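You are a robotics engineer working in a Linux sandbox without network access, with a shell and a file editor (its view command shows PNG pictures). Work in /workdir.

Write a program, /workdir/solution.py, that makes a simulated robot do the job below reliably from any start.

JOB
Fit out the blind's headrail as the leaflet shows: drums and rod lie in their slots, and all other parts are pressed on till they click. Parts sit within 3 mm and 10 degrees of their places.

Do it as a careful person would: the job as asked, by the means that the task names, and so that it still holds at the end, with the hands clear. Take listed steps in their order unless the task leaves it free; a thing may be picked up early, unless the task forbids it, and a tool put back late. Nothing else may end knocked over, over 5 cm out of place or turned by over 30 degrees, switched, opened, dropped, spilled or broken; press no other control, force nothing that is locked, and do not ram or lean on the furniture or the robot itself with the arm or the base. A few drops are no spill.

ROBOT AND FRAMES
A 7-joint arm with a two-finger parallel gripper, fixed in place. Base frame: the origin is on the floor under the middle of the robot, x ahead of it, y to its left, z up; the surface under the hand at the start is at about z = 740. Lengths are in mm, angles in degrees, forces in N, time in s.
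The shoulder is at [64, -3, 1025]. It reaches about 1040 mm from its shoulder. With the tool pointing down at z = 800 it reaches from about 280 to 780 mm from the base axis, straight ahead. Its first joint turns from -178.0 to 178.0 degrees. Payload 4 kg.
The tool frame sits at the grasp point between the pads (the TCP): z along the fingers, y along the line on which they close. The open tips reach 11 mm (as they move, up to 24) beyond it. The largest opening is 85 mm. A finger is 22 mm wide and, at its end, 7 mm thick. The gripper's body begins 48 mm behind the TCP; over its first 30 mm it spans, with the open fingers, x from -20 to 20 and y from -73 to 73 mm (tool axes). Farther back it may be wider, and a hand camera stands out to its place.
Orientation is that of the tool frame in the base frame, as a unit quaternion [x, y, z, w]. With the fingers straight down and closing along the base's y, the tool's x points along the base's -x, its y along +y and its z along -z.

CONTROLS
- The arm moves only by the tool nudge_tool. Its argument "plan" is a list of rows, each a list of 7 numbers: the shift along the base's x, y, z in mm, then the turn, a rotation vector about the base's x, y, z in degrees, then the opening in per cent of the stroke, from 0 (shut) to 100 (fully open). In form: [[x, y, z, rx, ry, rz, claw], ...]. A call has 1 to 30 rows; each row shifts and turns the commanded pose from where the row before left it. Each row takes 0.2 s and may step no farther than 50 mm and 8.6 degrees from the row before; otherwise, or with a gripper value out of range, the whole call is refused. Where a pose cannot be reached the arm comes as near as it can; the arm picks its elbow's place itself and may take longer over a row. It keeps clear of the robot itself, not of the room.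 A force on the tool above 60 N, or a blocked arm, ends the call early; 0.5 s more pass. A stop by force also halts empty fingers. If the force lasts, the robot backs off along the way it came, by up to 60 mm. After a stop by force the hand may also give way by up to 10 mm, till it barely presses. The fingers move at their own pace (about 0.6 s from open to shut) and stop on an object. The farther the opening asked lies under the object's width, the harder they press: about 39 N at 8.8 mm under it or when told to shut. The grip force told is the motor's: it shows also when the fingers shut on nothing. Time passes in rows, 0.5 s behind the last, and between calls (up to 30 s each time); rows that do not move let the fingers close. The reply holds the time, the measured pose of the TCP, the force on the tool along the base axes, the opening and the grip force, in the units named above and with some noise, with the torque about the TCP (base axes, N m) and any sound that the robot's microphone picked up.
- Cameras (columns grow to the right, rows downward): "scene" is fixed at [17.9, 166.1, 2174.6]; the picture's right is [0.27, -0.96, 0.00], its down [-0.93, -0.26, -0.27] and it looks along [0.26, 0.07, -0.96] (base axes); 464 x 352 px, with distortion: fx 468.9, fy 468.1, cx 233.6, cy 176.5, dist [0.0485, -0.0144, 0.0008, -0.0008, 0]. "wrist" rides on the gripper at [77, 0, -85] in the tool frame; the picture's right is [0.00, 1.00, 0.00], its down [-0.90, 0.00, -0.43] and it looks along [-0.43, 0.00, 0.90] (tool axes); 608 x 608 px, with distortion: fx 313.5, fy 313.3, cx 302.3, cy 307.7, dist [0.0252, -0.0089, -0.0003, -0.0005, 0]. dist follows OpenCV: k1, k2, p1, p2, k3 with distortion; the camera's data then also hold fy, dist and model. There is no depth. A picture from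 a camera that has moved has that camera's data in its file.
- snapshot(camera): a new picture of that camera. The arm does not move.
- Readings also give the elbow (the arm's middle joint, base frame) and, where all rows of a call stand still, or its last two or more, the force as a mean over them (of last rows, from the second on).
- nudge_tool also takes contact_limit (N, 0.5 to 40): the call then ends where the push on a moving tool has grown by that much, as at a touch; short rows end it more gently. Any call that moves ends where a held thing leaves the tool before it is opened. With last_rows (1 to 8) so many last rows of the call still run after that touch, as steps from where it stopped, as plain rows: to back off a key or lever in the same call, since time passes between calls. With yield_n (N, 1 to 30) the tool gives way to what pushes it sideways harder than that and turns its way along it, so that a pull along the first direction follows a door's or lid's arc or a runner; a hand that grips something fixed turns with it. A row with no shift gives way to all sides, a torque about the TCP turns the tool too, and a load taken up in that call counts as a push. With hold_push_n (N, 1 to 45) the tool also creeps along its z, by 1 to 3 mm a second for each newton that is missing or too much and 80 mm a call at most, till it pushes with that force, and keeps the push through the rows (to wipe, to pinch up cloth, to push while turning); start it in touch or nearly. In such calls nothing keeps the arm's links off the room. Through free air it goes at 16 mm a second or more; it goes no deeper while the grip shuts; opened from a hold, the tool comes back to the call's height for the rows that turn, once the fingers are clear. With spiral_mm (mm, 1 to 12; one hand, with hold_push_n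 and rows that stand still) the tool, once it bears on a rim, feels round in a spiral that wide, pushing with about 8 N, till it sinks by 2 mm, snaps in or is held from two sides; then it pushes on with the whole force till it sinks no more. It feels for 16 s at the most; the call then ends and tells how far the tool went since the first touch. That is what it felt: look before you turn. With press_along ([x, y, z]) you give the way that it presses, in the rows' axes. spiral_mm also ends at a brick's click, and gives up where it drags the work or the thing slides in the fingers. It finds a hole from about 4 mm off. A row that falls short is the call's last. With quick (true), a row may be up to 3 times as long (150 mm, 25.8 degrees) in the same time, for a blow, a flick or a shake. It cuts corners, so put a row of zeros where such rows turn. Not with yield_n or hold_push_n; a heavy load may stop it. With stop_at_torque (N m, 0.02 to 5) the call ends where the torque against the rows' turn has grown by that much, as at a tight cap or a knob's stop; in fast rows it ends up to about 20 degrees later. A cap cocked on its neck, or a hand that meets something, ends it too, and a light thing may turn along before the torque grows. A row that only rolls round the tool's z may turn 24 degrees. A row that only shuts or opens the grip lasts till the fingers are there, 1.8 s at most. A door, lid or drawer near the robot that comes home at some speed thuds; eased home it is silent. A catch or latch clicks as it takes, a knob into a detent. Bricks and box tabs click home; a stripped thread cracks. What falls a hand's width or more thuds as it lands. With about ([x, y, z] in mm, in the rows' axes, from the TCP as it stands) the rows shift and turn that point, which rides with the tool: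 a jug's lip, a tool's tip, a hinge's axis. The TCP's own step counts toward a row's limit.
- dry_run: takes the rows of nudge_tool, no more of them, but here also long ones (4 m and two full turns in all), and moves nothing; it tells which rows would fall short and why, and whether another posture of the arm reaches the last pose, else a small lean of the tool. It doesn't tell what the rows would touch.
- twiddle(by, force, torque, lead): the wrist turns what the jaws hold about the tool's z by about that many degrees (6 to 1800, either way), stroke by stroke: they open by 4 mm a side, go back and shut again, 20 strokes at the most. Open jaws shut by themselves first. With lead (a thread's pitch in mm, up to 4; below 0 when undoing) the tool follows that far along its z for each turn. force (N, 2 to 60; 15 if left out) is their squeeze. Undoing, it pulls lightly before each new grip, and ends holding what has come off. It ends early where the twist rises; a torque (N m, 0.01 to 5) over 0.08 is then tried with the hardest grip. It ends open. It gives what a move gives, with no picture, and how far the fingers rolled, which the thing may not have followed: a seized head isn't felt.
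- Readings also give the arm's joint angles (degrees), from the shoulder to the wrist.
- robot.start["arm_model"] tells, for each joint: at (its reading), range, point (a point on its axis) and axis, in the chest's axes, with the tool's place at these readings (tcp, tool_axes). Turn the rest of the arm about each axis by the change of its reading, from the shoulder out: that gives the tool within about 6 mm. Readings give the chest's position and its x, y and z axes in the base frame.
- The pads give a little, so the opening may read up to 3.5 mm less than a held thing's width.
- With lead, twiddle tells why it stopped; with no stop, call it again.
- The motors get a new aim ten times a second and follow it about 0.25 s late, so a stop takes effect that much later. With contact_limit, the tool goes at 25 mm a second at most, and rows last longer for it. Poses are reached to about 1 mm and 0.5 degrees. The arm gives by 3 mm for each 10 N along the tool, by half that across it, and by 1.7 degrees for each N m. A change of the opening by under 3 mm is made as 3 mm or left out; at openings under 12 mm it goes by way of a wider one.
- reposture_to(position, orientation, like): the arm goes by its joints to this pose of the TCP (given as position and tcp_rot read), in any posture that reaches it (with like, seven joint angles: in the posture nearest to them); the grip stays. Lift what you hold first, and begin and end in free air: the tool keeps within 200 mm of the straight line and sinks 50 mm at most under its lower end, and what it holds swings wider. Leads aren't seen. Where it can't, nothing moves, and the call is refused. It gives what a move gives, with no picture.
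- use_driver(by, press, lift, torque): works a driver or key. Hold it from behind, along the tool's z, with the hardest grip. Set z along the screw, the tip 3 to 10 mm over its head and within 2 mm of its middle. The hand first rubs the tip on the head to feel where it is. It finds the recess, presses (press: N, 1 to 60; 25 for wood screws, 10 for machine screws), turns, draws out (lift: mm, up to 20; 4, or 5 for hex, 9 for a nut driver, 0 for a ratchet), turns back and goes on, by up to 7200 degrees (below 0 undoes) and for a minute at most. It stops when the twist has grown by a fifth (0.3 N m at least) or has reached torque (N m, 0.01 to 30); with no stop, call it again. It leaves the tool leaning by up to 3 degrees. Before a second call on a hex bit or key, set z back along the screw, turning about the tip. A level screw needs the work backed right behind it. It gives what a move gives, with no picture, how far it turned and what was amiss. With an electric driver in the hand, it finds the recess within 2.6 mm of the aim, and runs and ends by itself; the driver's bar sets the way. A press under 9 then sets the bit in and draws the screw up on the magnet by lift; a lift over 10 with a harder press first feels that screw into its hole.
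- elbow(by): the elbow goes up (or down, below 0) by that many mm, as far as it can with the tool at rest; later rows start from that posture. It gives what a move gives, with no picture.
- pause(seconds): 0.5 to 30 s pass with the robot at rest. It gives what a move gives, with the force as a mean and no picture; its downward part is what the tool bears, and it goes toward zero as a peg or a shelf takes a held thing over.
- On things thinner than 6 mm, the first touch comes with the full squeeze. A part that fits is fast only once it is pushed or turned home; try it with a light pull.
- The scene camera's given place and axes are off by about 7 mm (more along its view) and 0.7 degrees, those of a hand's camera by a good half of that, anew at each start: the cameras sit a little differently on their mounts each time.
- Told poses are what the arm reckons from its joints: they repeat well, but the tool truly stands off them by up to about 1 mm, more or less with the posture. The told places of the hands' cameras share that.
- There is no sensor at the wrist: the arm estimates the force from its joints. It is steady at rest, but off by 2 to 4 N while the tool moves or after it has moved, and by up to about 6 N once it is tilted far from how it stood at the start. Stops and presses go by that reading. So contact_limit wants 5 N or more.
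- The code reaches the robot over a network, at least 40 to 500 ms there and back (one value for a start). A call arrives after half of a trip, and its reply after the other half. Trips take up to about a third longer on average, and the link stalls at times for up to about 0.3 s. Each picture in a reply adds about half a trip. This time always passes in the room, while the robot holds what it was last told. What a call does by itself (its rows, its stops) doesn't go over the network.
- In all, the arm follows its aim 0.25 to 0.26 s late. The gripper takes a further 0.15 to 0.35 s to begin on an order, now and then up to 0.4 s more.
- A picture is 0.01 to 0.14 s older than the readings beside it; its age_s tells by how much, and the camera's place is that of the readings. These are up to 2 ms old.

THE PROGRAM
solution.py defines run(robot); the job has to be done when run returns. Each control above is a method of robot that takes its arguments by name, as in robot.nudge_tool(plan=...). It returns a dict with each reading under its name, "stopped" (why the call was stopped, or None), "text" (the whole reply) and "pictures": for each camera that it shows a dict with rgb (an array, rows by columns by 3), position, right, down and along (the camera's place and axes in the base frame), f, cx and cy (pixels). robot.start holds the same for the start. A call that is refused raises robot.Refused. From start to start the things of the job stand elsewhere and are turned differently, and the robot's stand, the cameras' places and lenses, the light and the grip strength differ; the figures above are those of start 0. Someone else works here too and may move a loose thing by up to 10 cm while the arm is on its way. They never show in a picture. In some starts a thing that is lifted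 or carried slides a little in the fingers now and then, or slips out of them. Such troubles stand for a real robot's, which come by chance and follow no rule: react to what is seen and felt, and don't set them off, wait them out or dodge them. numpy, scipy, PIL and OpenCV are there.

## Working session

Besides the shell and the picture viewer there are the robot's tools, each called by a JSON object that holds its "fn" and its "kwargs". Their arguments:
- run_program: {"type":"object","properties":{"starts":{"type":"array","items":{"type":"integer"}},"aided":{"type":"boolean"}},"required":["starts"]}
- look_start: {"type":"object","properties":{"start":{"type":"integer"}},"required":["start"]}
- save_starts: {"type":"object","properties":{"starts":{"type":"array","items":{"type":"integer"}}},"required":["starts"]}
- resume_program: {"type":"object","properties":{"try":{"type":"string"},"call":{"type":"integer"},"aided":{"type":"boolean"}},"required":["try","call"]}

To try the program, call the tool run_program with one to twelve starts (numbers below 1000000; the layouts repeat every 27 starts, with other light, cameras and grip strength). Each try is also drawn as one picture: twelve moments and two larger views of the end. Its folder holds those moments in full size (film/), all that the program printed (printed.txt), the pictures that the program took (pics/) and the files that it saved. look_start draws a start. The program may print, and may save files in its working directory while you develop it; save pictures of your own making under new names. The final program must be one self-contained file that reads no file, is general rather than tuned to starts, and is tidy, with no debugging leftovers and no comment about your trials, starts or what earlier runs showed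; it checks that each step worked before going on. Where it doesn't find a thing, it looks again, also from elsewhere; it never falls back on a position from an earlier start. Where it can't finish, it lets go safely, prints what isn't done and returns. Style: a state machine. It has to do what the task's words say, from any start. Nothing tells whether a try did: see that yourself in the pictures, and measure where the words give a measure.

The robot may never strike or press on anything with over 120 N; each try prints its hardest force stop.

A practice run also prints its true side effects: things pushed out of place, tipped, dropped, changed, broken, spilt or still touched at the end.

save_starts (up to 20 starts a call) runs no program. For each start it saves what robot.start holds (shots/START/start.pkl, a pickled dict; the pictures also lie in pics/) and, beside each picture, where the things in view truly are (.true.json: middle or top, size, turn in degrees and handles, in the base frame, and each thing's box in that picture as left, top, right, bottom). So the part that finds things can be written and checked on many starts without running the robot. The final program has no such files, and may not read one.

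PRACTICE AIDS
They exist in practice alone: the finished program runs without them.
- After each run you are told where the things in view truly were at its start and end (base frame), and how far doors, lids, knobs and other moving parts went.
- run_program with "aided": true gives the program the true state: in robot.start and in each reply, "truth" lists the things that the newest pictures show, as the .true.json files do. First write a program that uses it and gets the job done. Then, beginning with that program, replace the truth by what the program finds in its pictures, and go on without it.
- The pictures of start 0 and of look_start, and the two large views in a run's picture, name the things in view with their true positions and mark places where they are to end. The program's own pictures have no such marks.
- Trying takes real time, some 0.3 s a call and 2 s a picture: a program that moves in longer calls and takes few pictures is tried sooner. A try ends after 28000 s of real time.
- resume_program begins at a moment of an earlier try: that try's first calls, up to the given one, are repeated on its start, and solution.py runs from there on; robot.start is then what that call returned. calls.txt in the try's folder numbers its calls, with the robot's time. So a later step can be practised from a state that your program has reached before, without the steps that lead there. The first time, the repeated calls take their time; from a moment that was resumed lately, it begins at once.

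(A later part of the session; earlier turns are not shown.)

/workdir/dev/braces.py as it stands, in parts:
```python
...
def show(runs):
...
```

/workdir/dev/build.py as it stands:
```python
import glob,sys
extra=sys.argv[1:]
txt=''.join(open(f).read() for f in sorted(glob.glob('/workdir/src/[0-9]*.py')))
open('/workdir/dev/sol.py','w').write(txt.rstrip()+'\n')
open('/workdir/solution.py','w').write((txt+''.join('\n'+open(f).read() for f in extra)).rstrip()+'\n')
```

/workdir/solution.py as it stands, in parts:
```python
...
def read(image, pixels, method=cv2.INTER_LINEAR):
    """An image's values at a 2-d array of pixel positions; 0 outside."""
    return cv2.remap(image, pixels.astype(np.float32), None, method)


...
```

```bash
cd /workdir && python3 dev/build.py && cp solution.py tmp/final_v25.py && rm -rf src_v25 && cp -r src src_v25 && grep -n "harness\|practice\|truth\|open(" solution.py; python3 -c "import ast;ast.parse(open('solution.py').read())"; wc -l solution.py; cat dev/ends.py dev/braces.py
```

```text
2530 solution.py
import sys,glob,cv2,numpy as np
ims=[]
for d in sorted(sum([glob.glob(f'/workdir/runs/{r}_*') for r in sys.argv[1:]],[])):
    im=cv2.imread(d+'/film.png')[600:1000,760:1160][70:230];im=cv2.resize(im,None,fx=2,fy=2,interpolation=cv2.INTER_CUBIC)
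    cv2.putText(im,d[-3:],(4,24),0,0.9,(255,255,255),2);ims.append(im)
if len(ims)%2: ims.append(ims[0]*0)
cv2.imwrite('/workdir/tmp/a.png',np.vstack([np.hstack(ims[k:k+2]) for k in range(0,len(ims),2)]))
import sys,glob,json,cv2,numpy as np,os
from sol import *
def show(runs):
    ims=[]
    for d,ends in runs.items():
        d=glob.glob(f'/workdir/runs/*_start{d}')[-1];ends=np.array(ends,float)
        fs=sorted(glob.glob(d+'/pics/*_wrist.json'),key=lambda f:int(os.path.basename(f).split('_')[0]))[-110:]
        js=[json.load(open(f)) for f in fs]
        for e in ends:
            top=np.r_[e,805.5];ok=[]
            for f,j in zip(fs,js):
                T=camera_pose(j)@inv(frame(np.array([77,0,-85.]),np.array([-.43,0,.9]),Y));l=apply(inv(T),top)
                if norm((T[:3,3]-top)[:2])<32 and 5<T[2,3]-top[2]<90: ok.append((f,j))
            if not ok: ims.append(np.zeros((200,260,3),np.uint8));continue
            f,j=ok[-1];v=View(dict(j,rgb=cv2.imread(f[:-4]+'png')))
            im=cv2.getRectSubPix(v.rgb,(200,154),tuple(map(float,v.project(top-[0,0,6]))));im=cv2.resize(im,(260,200),interpolation=cv2.INTER_CUBIC)
            cv2.putText(im,d[-3:],(4,18),0,0.6,(255,255,255),1);ims.append(im)
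    while len(ims)%6: ims.append(ims[0]*0)
    cv2.imwrite('/workdir/tmp/a.png',np.vstack([np.hstack(ims[k:k+6]) for k in range(0,len(ims),6)]))
```

{"fn": "run_program", "kwargs": {"starts": [227,228,229,230,231,232,233]}}

```text
start 227: the program ran to its end; ended at 2059 s after 1053 calls; force stops 0; side effects: none; picture: runs/039_start227/film.png
truly, at the start (base frame, mm): ladder drum middle [539.0, 79.0, 753.0], turned -89.0 degrees; ladder drum middle [397.0, 235.0, 753.0], turned -12.0 degrees; ladder drum middle [748.0, -133.0, 753.0], turned -130.0 degrees; tilt rod middle [702.0, 120.0, 759.0], turned -90.0 degrees; drum cradle middle [455.0, 67.0, 755.0], turned -136.0 degrees; drum cradle middle [622.0, 528.0, 755.0], turned 94.0 degrees; drum cradle middle [554.0, 567.0, 755.0], turned -177.0 degrees; tilt gear middle [756.0, 374.0, 755.0], turned -71.0 degrees; cord lock middle [475.0, -131.0, 756.0], turned -179.0 degrees; drum clip middle [648.0, 35.0, 752.0], turned -165.0 degrees; drum clip middle [712.0, 450.0, 752.0], turned 44.0 degrees; drum clip middle [465.0, 263.0, 752.0], turned -128.0 degrees; end brace middle [436.0, -23.0, 747.0], turned 26.0 degrees; end brace middle [512.0, 417.0, 747.0], turned -46.0 degrees; valance hook middle [415.0, -194.0, 750.0], turned 90.0 degrees; valance hook middle [644.0, -79.0, 750.0], turned 59.0 degrees
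truly, at the end (base frame, mm): ladder drum middle [596.0, 121.0, 780.0], turned -90.0 degrees; ladder drum middle [595.0, 276.0, 780.0], turned -90.0 degrees; ladder drum middle [596.0, -35.0, 780.0], turned -90.0 degrees; tilt rod middle [596.0, 132.0, 779.0], turned -90.0 degrees; drum cradle middle [595.0, 275.0, 773.0], turned -90.0 degrees; drum cradle middle [595.0, 120.0, 773.0], turned 90.0 degrees; drum cradle middle [595.0, -35.0, 773.0], turned -90.0 degrees; tilt gear middle [595.0, 342.0, 781.0], turned -90.0 degrees; cord lock middle [595.0, -104.0, 781.0], turned -90.0 degrees; drum clip middle [596.0, 121.0, 792.0], turned 90.0 degrees; drum clip middle [596.0, -35.0, 792.0], turned -90.0 degrees; drum clip middle [595.0, 276.0, 792.0], turned 90.0 degrees; end brace middle [595.0, -149.0, 782.0], turned -90.0 degrees; end brace middle [595.0, 389.0, 782.0], turned 90.0 degrees; valance hook middle [561.0, 170.0, 793.0], turned -90.0 degrees; valance hook middle [561.0, 315.0, 793.0], turned -90.0 degrees
drum cradle: the fingers did not shut on it as planned
valance hook: something is in the way
valance hook: it slipped out of the fingers

start 228: the program ran to its end; ended at 2137 s after 1083 calls; force stops 0; side effects: none; picture: runs/039_start228/film.png
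truly, at the start (base frame, mm): ladder drum middle [628.0, 95.0, 753.0], turned -62.0 degrees; ladder drum middle [881.0, -105.0, 753.0], turned -56.0 degrees; ladder drum middle [687.0, 8.0, 753.0], turned -149.0 degrees; tilt rod middle [694.0, 298.0, 759.0], turned -45.0 degrees; drum cradle middle [542.0, 211.0, 755.0], turned -76.0 degrees; drum cradle middle [291.0, 411.0, 755.0], turned -105.0 degrees; drum cradle middle [660.0, 259.0, 755.0], turned -130.0 degrees; tilt gear middle [440.0, 476.0, 755.0], turned -38.0 degrees; cord lock middle [886.0, 84.0, 756.0], turned 72.0 degrees; drum clip middle [424.0, 341.0, 752.0], turned -40.0 degrees; drum clip middle [319.0, 281.0, 752.0], turned 22.0 degrees; drum clip middle [534.0, 394.0, 752.0], turned -95.0 degrees; end brace middle [582.0, -42.0, 747.0], turned -53.0 degrees; end brace middle [452.0, 76.0, 747.0], turned -133.0 degrees; valance hook middle [793.0, 127.0, 750.0], turned -25.0 degrees; valance hook middle [711.0, 221.0, 750.0], turned -26.0 degrees
truly, at the end (base frame, mm): ladder drum middle [510.0, 332.0, 780.0], turned -45.0 degrees; ladder drum middle [729.0, 113.0, 780.0], turned -45.0 degrees; ladder drum middle [619.0, 223.0, 780.0], turned 135.0 degrees; tilt rod middle [610.0, 232.0, 779.0], turned -45.0 degrees; drum cradle middle [509.0, 332.0, 773.0], turned 135.0 degrees; drum cradle middle [728.0, 113.0, 773.0], turned -45.0 degrees; drum cradle middle [619.0, 223.0, 773.0], turned -45.0 degrees; tilt gear middle [462.0, 380.0, 781.0], turned -45.0 degrees; cord lock middle [777.0, 64.0, 781.0], turned -45.0 degrees; drum clip middle [729.0, 113.0, 792.0], turned 135.0 degrees; drum clip middle [619.0, 223.0, 792.0], turned 135.0 degrees; drum clip middle [510.0, 332.0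, 792.0], turned -45.0 degrees; end brace middle [809.0, 33.0, 782.0], turned 135.0 degrees; end brace middle [429.0, 413.0, 782.0], turned 135.0 degrees; valance hook middle [560.0, 234.0, 793.0], turned -45.0 degrees; valance hook middle [457.0, 337.0, 793.0], turned -45.0 degrees
drum clip: something is in the way
valance hook: the hand cannot get round it
valance hook: it slipped out of the fingers

start 229: the program ran to its end; ended at 1773 s after 924 calls; force stops 0; side effects: none; picture: runs/039_start229/film.png
truly, at the start (base frame, mm): ladder drum middle [519.0, 121.0, 753.0], turned 112.0 degrees; ladder drum middle [501.0, 405.0, 753.0], turned -25.0 degrees; ladder drum middle [503.0, 197.0, 753.0], turned 76.0 degrees; tilt rod middle [553.0, 440.0, 759.0], turned -45.0 degrees; drum cradle middle [348.0, 560.0, 755.0], turned 44.0 degrees; drum cradle middle [207.0, 426.0, 755.0], turned 135.0 degrees; drum cradle middle [288.0, 347.0, 755.0], turned -128.0 degrees; tilt gear middle [232.0, 615.0, 755.0], turned -46.0 degrees; cord lock middle [419.0, 119.0, 756.0], turned 0.0 degrees; drum clip middle [361.0, 712.0, 752.0], turned 68.0 degrees; drum clip middle [136.0, 532.0, 752.0], turned 108.0 degrees; drum clip middle [270.0, 497.0, 752.0], turned -176.0 degrees; end brace middle [389.0, 219.0, 747.0], turned 112.0 degrees; end brace middle [332.0, 276.0, 747.0], turned -64.0 degrees; valance hook middle [707.0, 113.0, 750.0], turned -69.0 degrees; valance hook middle [615.0, 54.0, 750.0], turned 62.0 degrees
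truly, at the end (base frame, mm): ladder drum middle [588.0, 255.0, 780.0], turned 135.0 degrees; ladder drum middle [368.0, 474.0, 780.0], turned -45.0 degrees; ladder drum middle [477.0, 365.0, 780.0], turned 135.0 degrees; tilt rod middle [469.0, 373.0, 779.0], turned -45.0 degrees; drum cradle middle [587.0, 255.0, 773.0], turned -45.0 degrees; drum cradle middle [477.0, 364.0, 773.0], turned 135.0 degrees; drum cradle middle [368.0, 474.0, 773.0], turned -45.0 degrees; tilt gear middle [320.0, 521.0, 781.0], turned -45.0 degrees; cord lock middle [636.0, 206.0, 781.0], turned -45.0 degrees; drum clip middle [477.0, 365.0, 792.0], turned -45.0 degrees; drum clip middle [588.0, 255.0, 792.0], turned -45.0 degrees; drum clip middle [368.0, 474.0, 792.0], turned -45.0 degrees; end brace middle [668.0, 174.0, 782.0], turned -45.0 degrees; end brace middle [287.0, 554.0, 782.0], turned 135.0 degrees; valance hook middle [591.0, 203.0, 793.0], turned -45.0 degrees; valance hook middle [418.0, 376.0, 793.0], turned -45.0 degrees
cord lock: it does not lie where it was seen

start 230: the program ran to its end; ended at 2066 s after 954 calls; force stops 0; side effects: none; picture: runs/039_start230/film.png
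truly, at the start (base frame, mm): ladder drum middle [420.0, 191.0, 753.0], turned -46.0 degrees; ladder drum middle [543.0, 169.0, 753.0], turned -15.0 degrees; ladder drum middle [562.0, 75.0, 753.0], turned -180.0 degrees; tilt rod middle [518.0, 475.0, 759.0], turned -45.0 degrees; drum cradle middle [151.0, 583.0, 755.0], turned -70.0 degrees; drum cradle middle [215.0, 697.0, 755.0], turned -36.0 degrees; drum cradle middle [475.0, 450.0, 755.0], turned 107.0 degrees; tilt gear middle [211.0, 525.0, 755.0], turned -172.0 degrees; cord lock middle [772.0, 177.0, 756.0], turned -152.0 degrees; drum clip middle [267.0, 632.0, 752.0], turned -132.0 degrees; drum clip middle [348.0, 381.0, 752.0], turned 131.0 degrees; drum clip middle [232.0, 785.0, 752.0], turned -154.0 degrees; end brace middle [394.0, 297.0, 747.0], turned 122.0 degrees; end brace middle [194.0, 403.0, 747.0], turned 134.0 degrees; valance hook middle [849.0, 328.0, 750.0], turned -85.0 degrees; valance hook middle [359.0, 237.0, 750.0], turned -42.0 degrees
truly, at the end (base frame, mm): ladder drum middle [332.0, 510.0, 780.0], turned -45.0 degrees; ladder drum middle [442.0, 399.0, 780.0], turned -45.0 degrees; ladder drum middle [551.0, 290.0, 780.0], turned 135.0 degrees; tilt rod middle [433.0, 409.0, 779.0], turned -45.0 degrees; drum cradle middle [442.0, 400.0, 773.0], turned -45.0 degrees; drum cradle middle [552.0, 290.0, 773.0], turned -45.0 degrees; drum cradle middle [332.0, 509.0, 773.0], turned 135.0 degrees; tilt gear middle [285.0, 556.0, 781.0], turned -45.0 degrees; cord lock middle [600.0, 241.0, 781.0], turned -45.0 degrees; drum clip middle [442.0, 399.0, 792.0], turned 135.0 degrees; drum clip middle [332.0, 510.0, 792.0], turned -45.0 degrees; drum clip middle [551.0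, 290.0, 792.0], turned -45.0 degrees; end brace middle [632.0, 209.0, 782.0], turned 135.0 degrees; end brace middle [252.0, 590.0, 782.0], turned -45.0 degrees; valance hook middle [556.0, 238.0, 793.0], turned -45.0 degrees; valance hook middle [280.0, 514.0, 793.0], turned -45.0 degrees

start 231: the program ran to its end; ended at 1841 s after 880 calls; force stops 0; side effects: none; picture: runs/039_start231/film.png
truly, at the start (base frame, mm): ladder drum middle [459.0, 187.0, 753.0], turned 138.0 degrees; ladder drum middle [517.0, -24.0, 753.0], turned 78.0 degrees; ladder drum middle [682.0, -63.0, 753.0], turned -6.0 degrees; tilt rod middle [518.0, 404.0, 759.0], turned -45.0 degrees; drum cradle middle [356.0, 124.0, 755.0], turned -96.0 degrees; drum cradle middle [167.0, 602.0, 755.0], turned -98.0 degrees; drum cradle middle [143.0, 439.0, 755.0], turned -135.0 degrees; tilt gear middle [273.0, 355.0, 755.0], turned -90.0 degrees; cord lock middle [488.0, 81.0, 756.0], turned -95.0 degrees; drum clip middle [323.0, 525.0, 752.0], turned 132.0 degrees; drum clip middle [113.0, 371.0, 752.0], turned 90.0 degrees; drum clip middle [400.0, 625.0, 752.0], turned 179.0 degrees; end brace middle [266.0, 243.0, 747.0], turned 48.0 degrees; end brace middle [415.0, 244.0, 747.0], turned 164.0 degrees; valance hook middle [786.0, 183.0, 750.0], turned -19.0 degrees; valance hook middle [624.0, 22.0, 750.0], turned -64.0 degrees
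truly, at the end (base frame, mm): ladder drum middle [332.0, 439.0, 780.0], turned 135.0 degrees; ladder drum middle [442.0, 330.0, 780.0], turned 135.0 degrees; ladder drum middle [551.0, 219.0, 780.0], turned -45.0 degrees; tilt rod middle [433.0, 337.0, 779.0], turned -45.0 degrees; drum cradle middle [442.0, 329.0, 773.0], turned -45.0 degrees; drum cradle middle [552.0, 219.0, 773.0], turned -45.0 degrees; drum cradle middle [332.0, 438.0, 773.0], turned -45.0 degrees; tilt gear middle [285.0, 486.0, 781.0], turned -45.0 degrees; cord lock middle [600.0, 170.0, 781.0], turned 135.0 degrees; drum clip middle [332.0, 439.0, 792.0], turned -45.0 degrees; drum clip middle [551.0, 219.0, 792.0], turned -45.0 degrees; drum clip middle [442.0, 330.0, 792.0], turned -45.0 degrees; end brace middle [252.0, 519.0, 782.0], turned 135.0 degrees; end brace middle [632.0, 139.0, 782.0], turned -45.0 degrees; valance hook middle [556.0, 167.0, 793.0], turned -45.0 degrees; valance hook middle [383.0, 340.0, 793.0], turned -45.0 degrees
cord lock: it has moved

start 232: the program ran to its end; ended at 1898 s after 919 calls; force stops 0; side effects: none; picture: runs/039_start232/film.png
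truly, at the start (base frame, mm): ladder drum middle [300.0, -305.0, 753.0], turned 42.0 degrees; ladder drum middle [197.0, -533.0, 753.0], turned 11.0 degrees; ladder drum middle [121.0, -443.0, 753.0], turned -10.0 degrees; tilt rod middle [369.0, -624.0, 759.0], turned -135.0 degrees; drum cradle middle [479.0, -268.0, 755.0], turned -6.0 degrees; drum cradle middle [545.0, -530.0, 755.0], turned -53.0 degrees; drum cradle middle [400.0, -226.0, 755.0], turned -138.0 degrees; tilt gear middle [643.0, -399.0, 755.0], turned 79.0 degrees; cord lock middle [70.0, -601.0, 756.0], turned -50.0 degrees; drum clip middle [361.0, -370.0, 752.0], turned 57.0 degrees; drum clip middle [510.0, -197.0, 752.0], turned -116.0 degrees; drum clip middle [299.0, -460.0, 752.0], turned -117.0 degrees; end brace middle [456.0, -477.0, 764.0], turned 8.0 degrees; end brace middle [197.0, -400.0, 747.0], turned 119.0 degrees; valance hook middle [103.0, -775.0, 750.0], turned -66.0 degrees; valance hook middle [298.0, -626.0, 750.0], turned -41.0 degrees
truly, at the end (base frame, mm): ladder drum middle [403.0, -439.0, 780.0], turned 45.0 degrees; ladder drum middle [294.0, -548.0, 780.0], turned 45.0 degrees; ladder drum middle [184.0, -658.0, 780.0], turned 45.0 degrees; tilt rod middle [302.0, -540.0, 779.0], turned -135.0 degrees; drum cradle middle [293.0, -548.0, 773.0], turned 45.0 degrees; drum cradle middle [403.0, -438.0, 773.0], turned -135.0 degrees; drum cradle middle [184.0, -658.0, 773.0], turned -135.0 degrees; tilt gear middle [450.0, -391.0, 781.0], turned -135.0 degrees; cord lock middle [135.0, -706.0, 781.0], turned 45.0 degrees; drum clip middle [403.0, -439.0, 792.0], turned -135.0 degrees; drum clip middle [184.0, -658.0, 792.0], turned 45.0 degrees; drum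 clip middle [294.0, -548.0, 792.0], turned 45.0 degrees; end brace middle [484.0, -358.0, 782.0], turned 45.0 degrees; end brace middle [103.0, -738.0, 782.0], turned -135.0 degrees; valance hook middle [305.0, -489.0, 793.0], turned -135.0 degrees; valance hook middle [408.0, -386.0, 793.0], turned -135.0 degrees

start 233: the program ran to its end; ended at 2209 s after 1114 calls; force stops 0; side effects: none; picture: runs/039_start233/film.png
truly, at the start (base frame, mm): ladder drum middle [271.0, 442.0, 753.0], turned 68.0 degrees; ladder drum middle [660.0, 90.0, 753.0], turned -149.0 degrees; ladder drum middle [470.0, 67.0, 753.0], turned -15.0 degrees; tilt rod middle [518.0, 475.0, 759.0], turned -45.0 degrees; drum cradle middle [110.0, 623.0, 755.0], turned -136.0 degrees; drum cradle middle [349.0, 574.0, 755.0], turned -169.0 degrees; drum cradle middle [212.0, 390.0, 755.0], turned -146.0 degrees; tilt gear middle [247.0, 659.0, 755.0], turned 44.0 degrees; cord lock middle [744.0, 146.0, 756.0], turned 129.0 degrees; drum clip middle [393.0, 762.0, 752.0], turned 63.0 degrees; drum clip middle [385.0, 682.0, 752.0], turned 75.0 degrees; drum clip middle [227.0, 736.0, 752.0], turned -168.0 degrees; end brace middle [379.0, 371.0, 747.0], turned 15.0 degrees; end brace middle [581.0, 60.0, 747.0], turned -76.0 degrees; valance hook middle [641.0, 259.0, 750.0], turned 89.0 degrees; valance hook middle [699.0, 205.0, 750.0], turned -41.0 degrees
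truly, at the end (base frame, mm): ladder drum middle [332.0, 510.0, 780.0], turned 135.0 degrees; ladder drum middle [551.0, 290.0, 780.0], turned 135.0 degrees; ladder drum middle [442.0, 399.0, 780.0], turned -45.0 degrees; tilt rod middle [433.0, 408.0, 779.0], turned -45.0 degrees; drum cradle middle [552.0, 290.0, 773.0], turned 135.0 degrees; drum cradle middle [332.0, 509.0, 773.0], turned 135.0 degrees; drum cradle middle [442.0, 400.0, 773.0], turned 135.0 degrees; tilt gear middle [285.0, 556.0, 781.0], turned -45.0 degrees; cord lock middle [600.0, 241.0, 781.0], turned 135.0 degrees; drum clip middle [442.0, 399.0, 792.0], turned -45.0 degrees; drum clip middle [332.0, 510.0, 792.0], turned -45.0 degrees; drum clip middle [551.0, 290.0, 792.0], turned -45.0 degrees; end brace middle [252.0, 590.0, 782.0], turned -45.0 degrees; end brace middle [632.0, 209.0, 782.0], turned 135.0 degrees; valance hook middle [383.0, 411.0, 793.0], turned -45.0 degrees; valance hook middle [556.0, 238.0, 793.0], turned -45.0 degrees
```

```bash
cd /workdir/dev && export OMP_NUM_THREADS=1 && python3 ends.py 039 && cp ../tmp/a.png ../tmp/e39.png && python3 ends.py 031 035 && cp ../tmp/a.png ../tmp/e31.png && python3 - <<'E'
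from braces import *
show({227:[(595,-149),(595,389)],228:[(809,33),(429,413)],229:[(668,174),(287,554)],230:[(632,209),(252,590)],231:[(252,519),(632,139)],232:[(484,-358),(103,-738)],233:[(252,590),(632,209)]})
E
cp ../tmp/a.png ../tmp/b39.png; ls ../runs | tail -40 | tr '\n' ' '
```

```text
033_start137 034_start122 034_start128 034_start137 034_start211 034_start214 034_start218 034_start219 035_start220 035_start221 035_start222 035_start223 035_start224 035_start225 035_start226 036_start112 036_start113 036_start116 036_start117 036_start122 036_start126 036_start131 037_start112 037_start113 037_start116 037_start117 037_start122 037_start131 038_start113 038_start116 038_start117 038_start131 038_start133 039_start227 039_start228 039_start229 039_start230 039_start231 039_start232 039_start233 
```

View /workdir/tmp/e39.png

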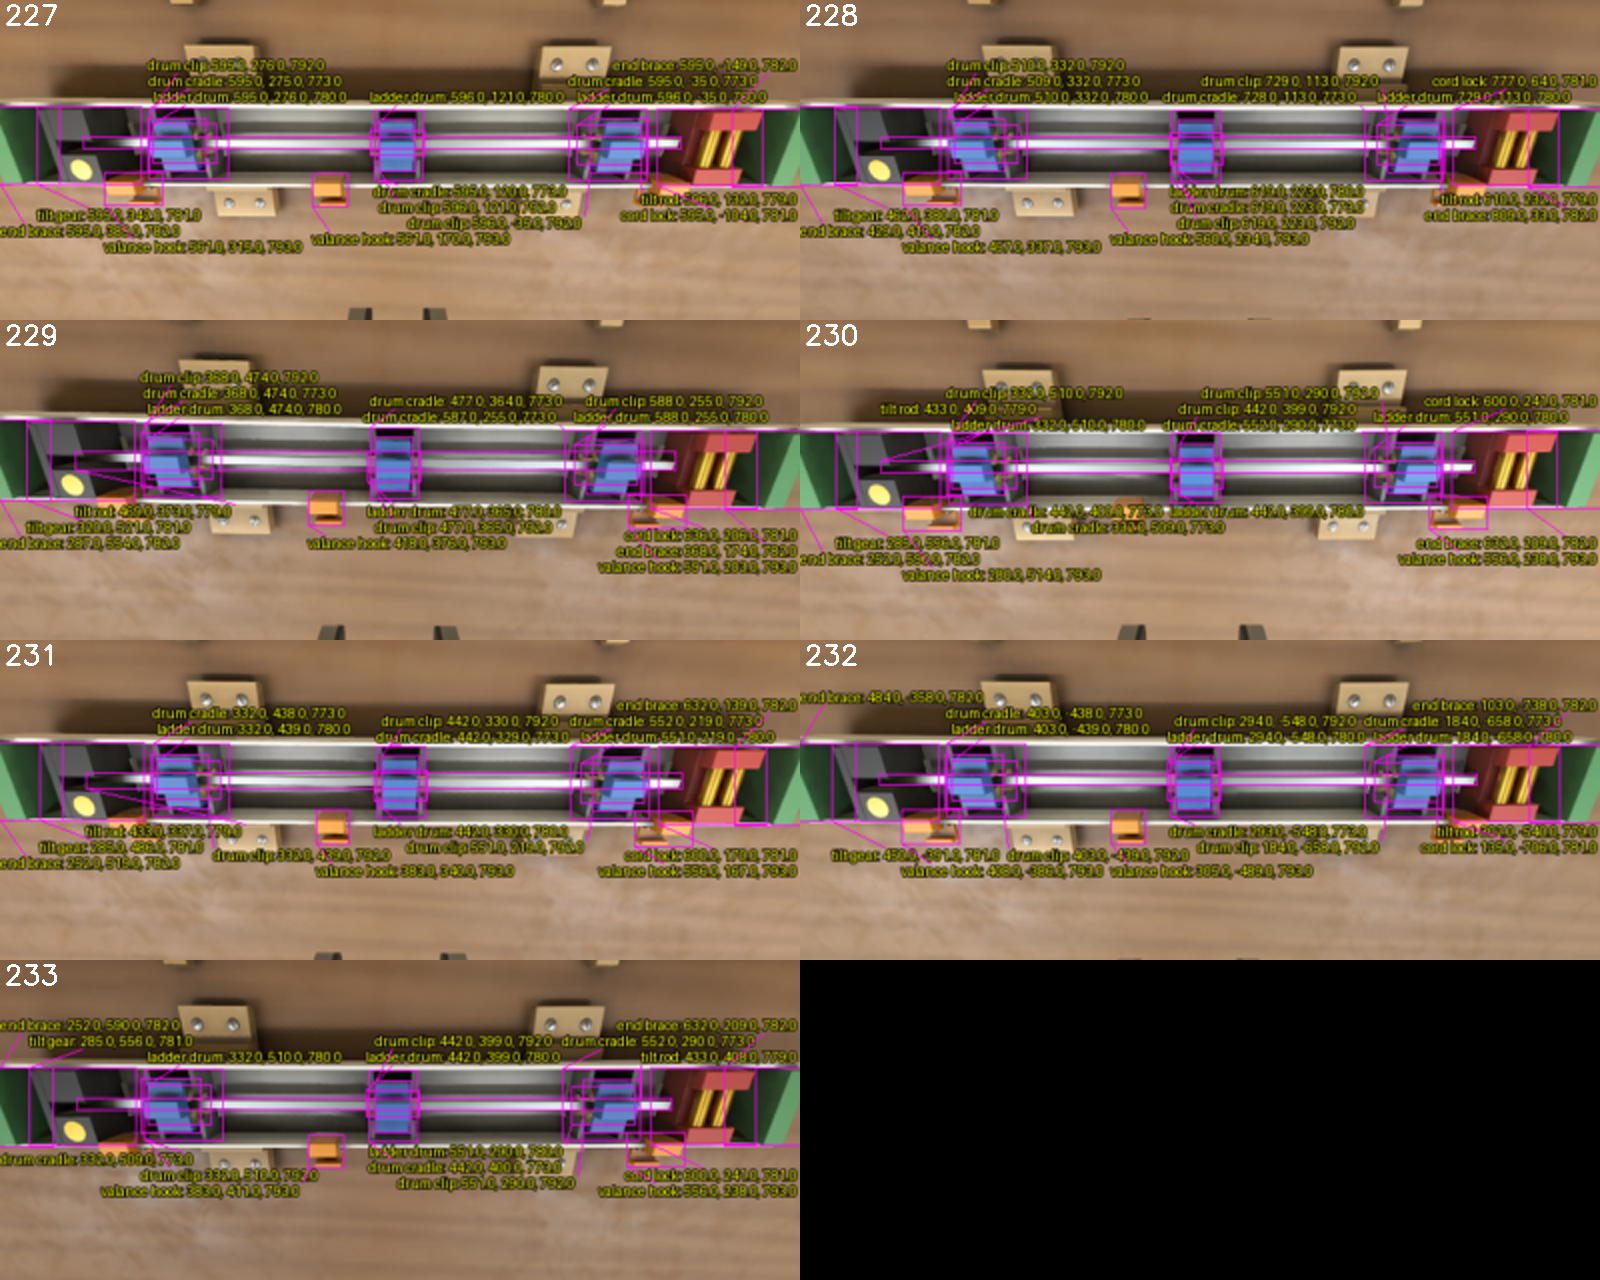

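View /workdir/tmp/b39.png

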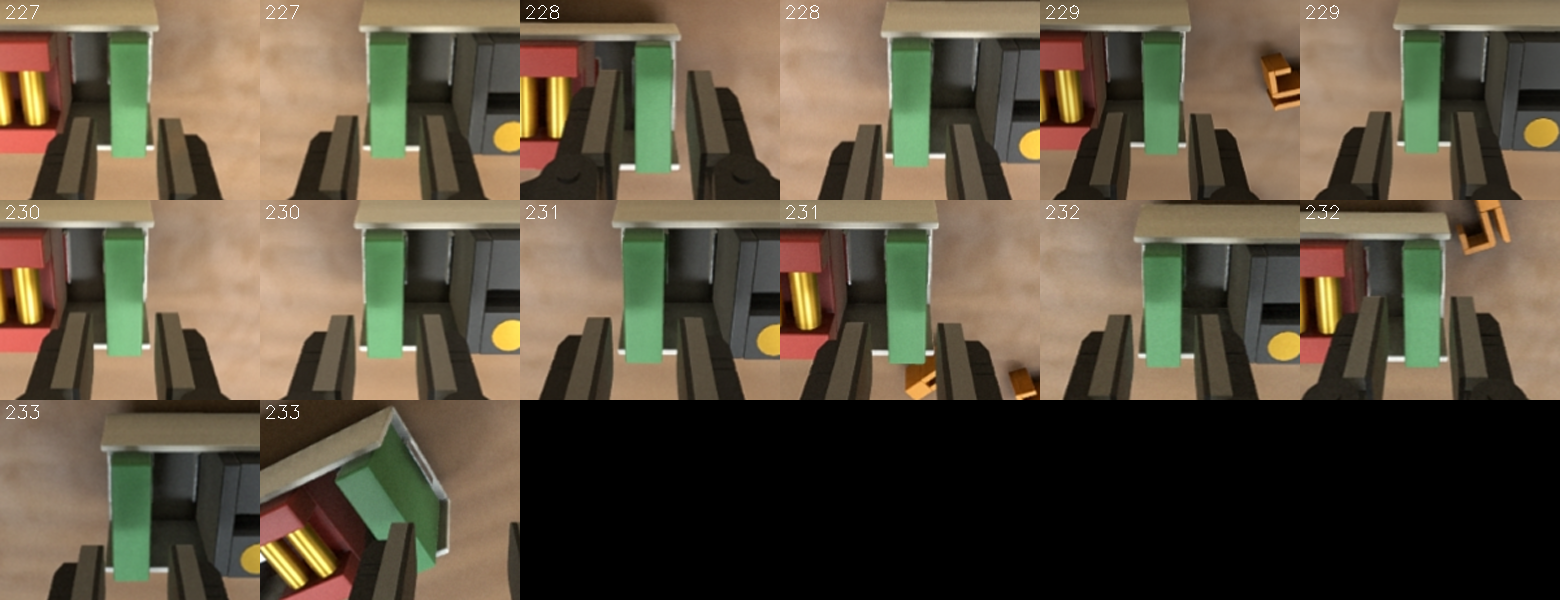

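View /workdir/tmp/e31.png

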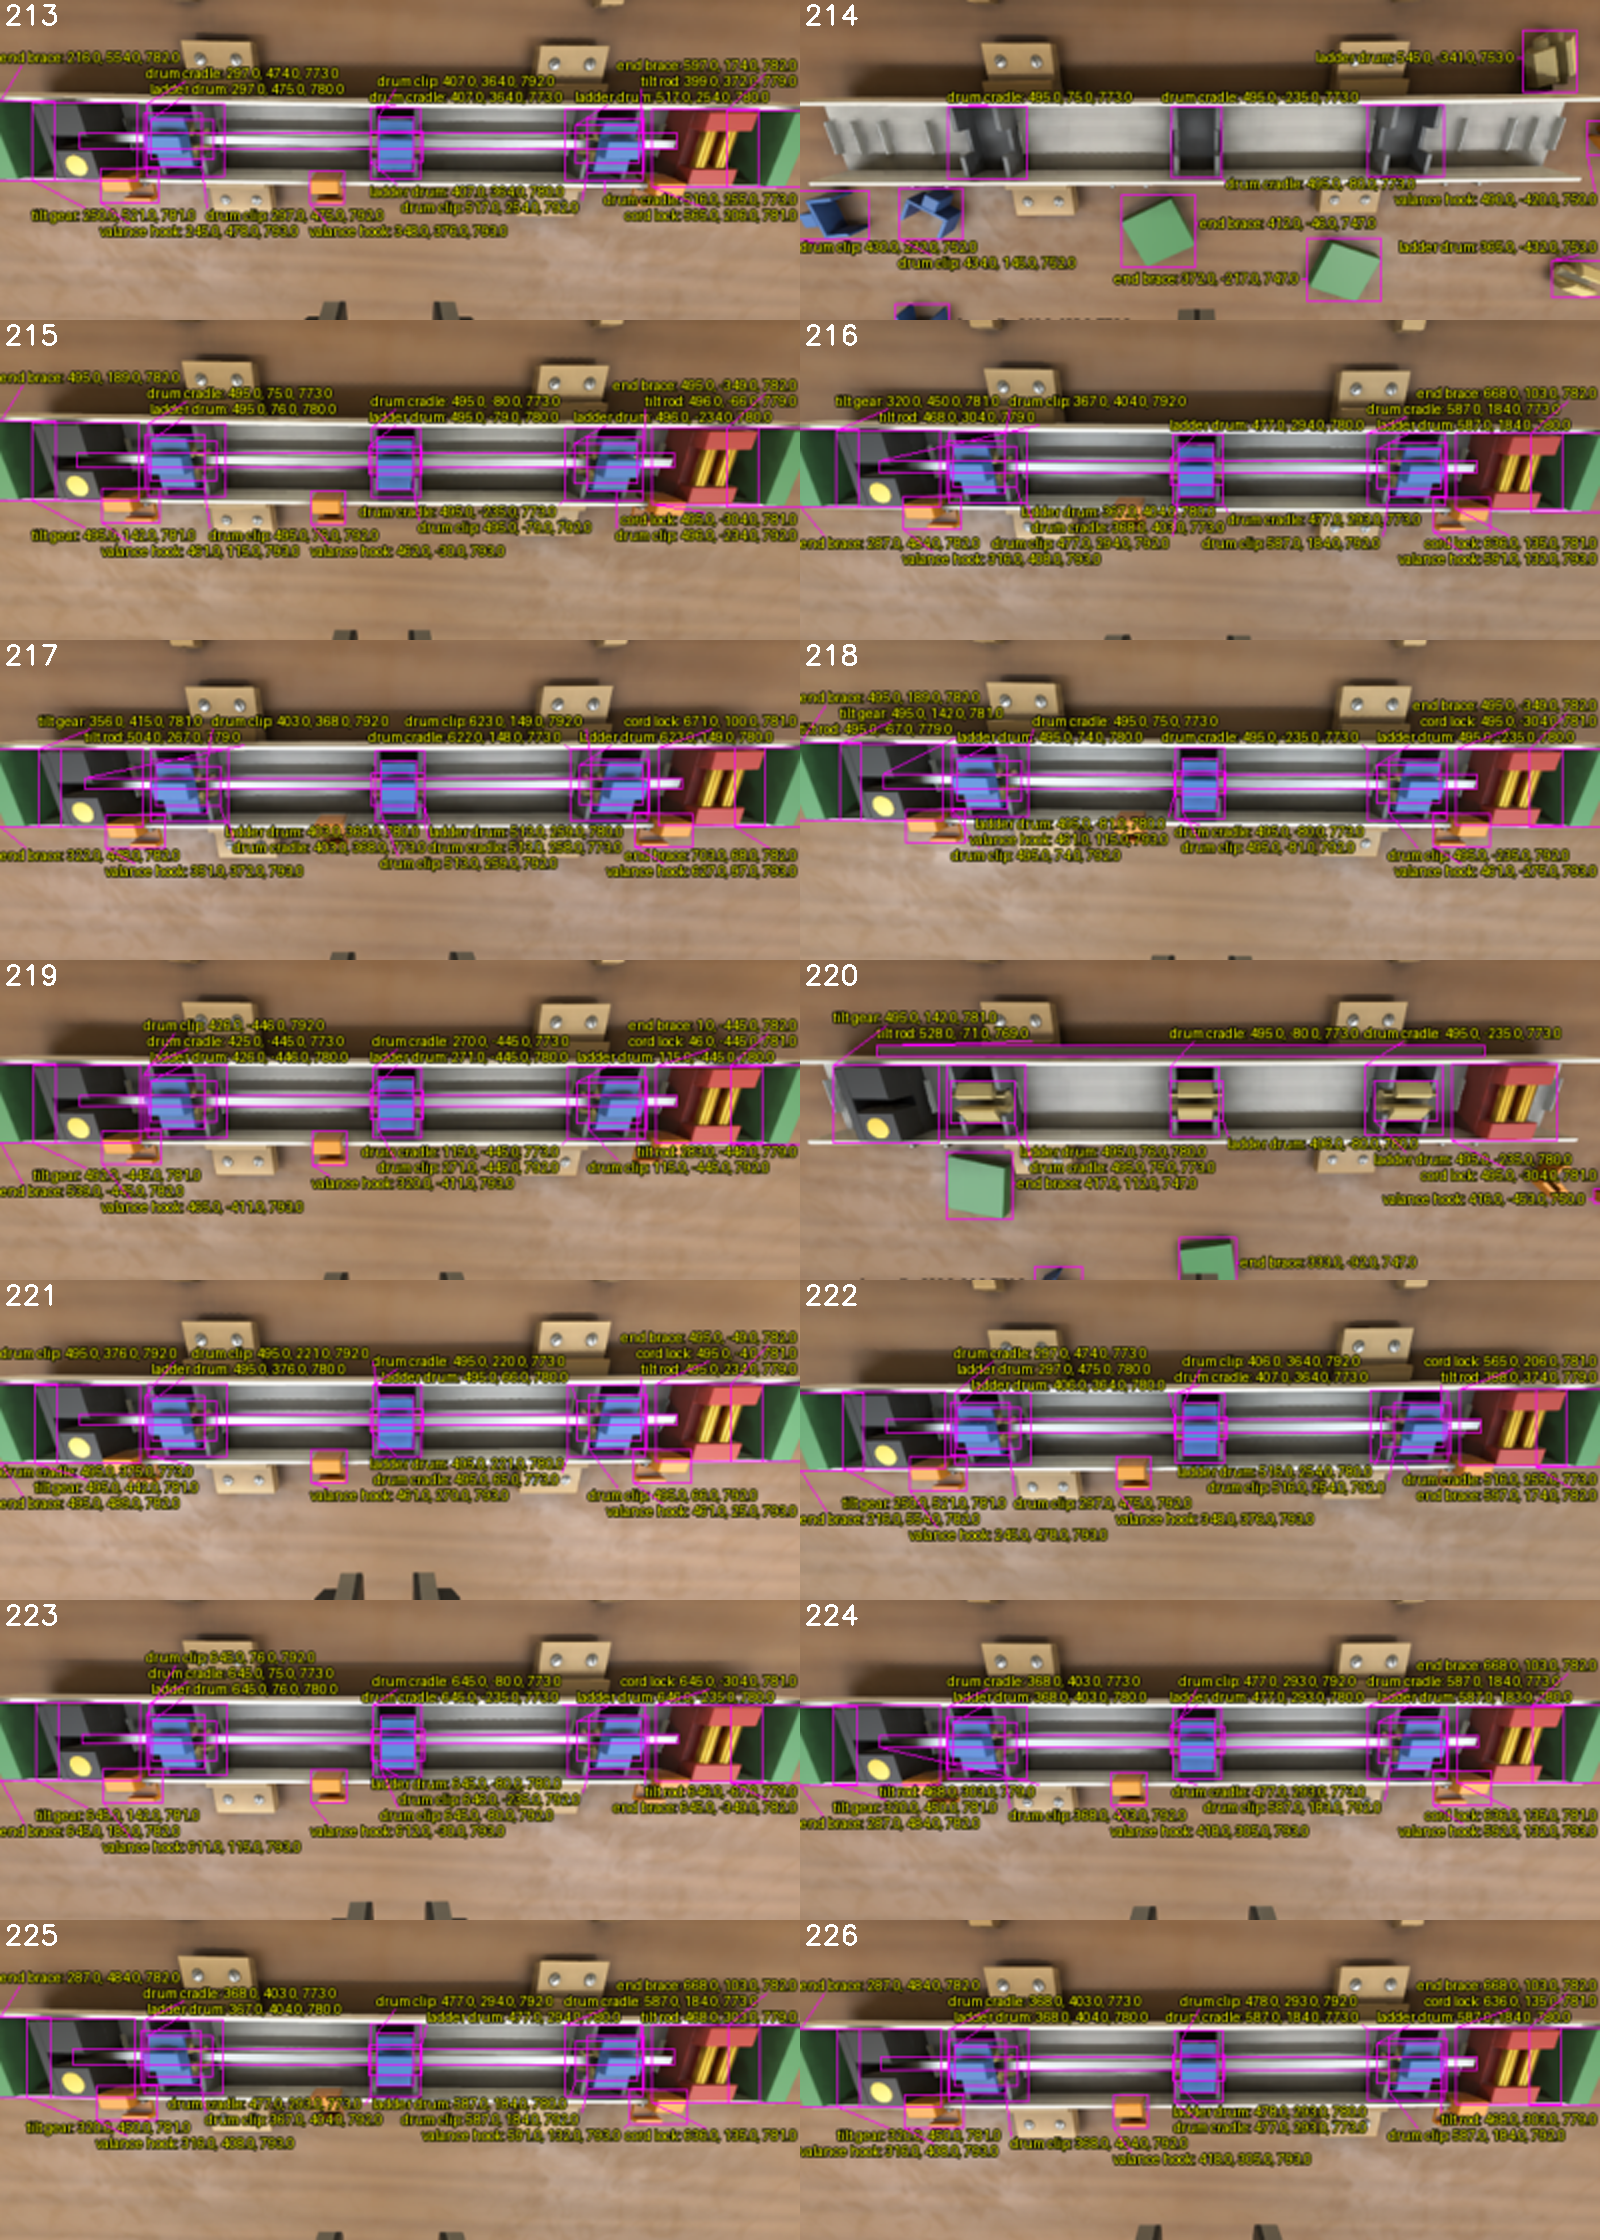

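```bash
cd /workdir && ls runs/039_start227 runs/039_start227/film; cat runs/039_start227/printed.txt; ls runs/035_start221; tail -3 runs/039_start227/calls.txt | cut -c1-300
```

```text
runs/039_start227:
calls.txt
film
film.png
pics
printed.txt
solution.py

runs/039_start227/film:
00_0s.png
01_92s.png
02_141s.png
03_229s.png
04_325s.png
05_510s.png
06_700s.png
07_1018s.png
08_1190s.png
09_1468s.png
10_1717s.png
11_2059s.png
drum cradle: the fingers did not shut on it as planned
valance hook: something is in the way
valance hook: it slipped out of the fingers
calls.txt
film
film.png
pics
printed.txt
solution.py
1051 2052.7 s nudge_tool
1052 2054.0 s nudge_tool
1053 2059.2 s nudge_tool
```

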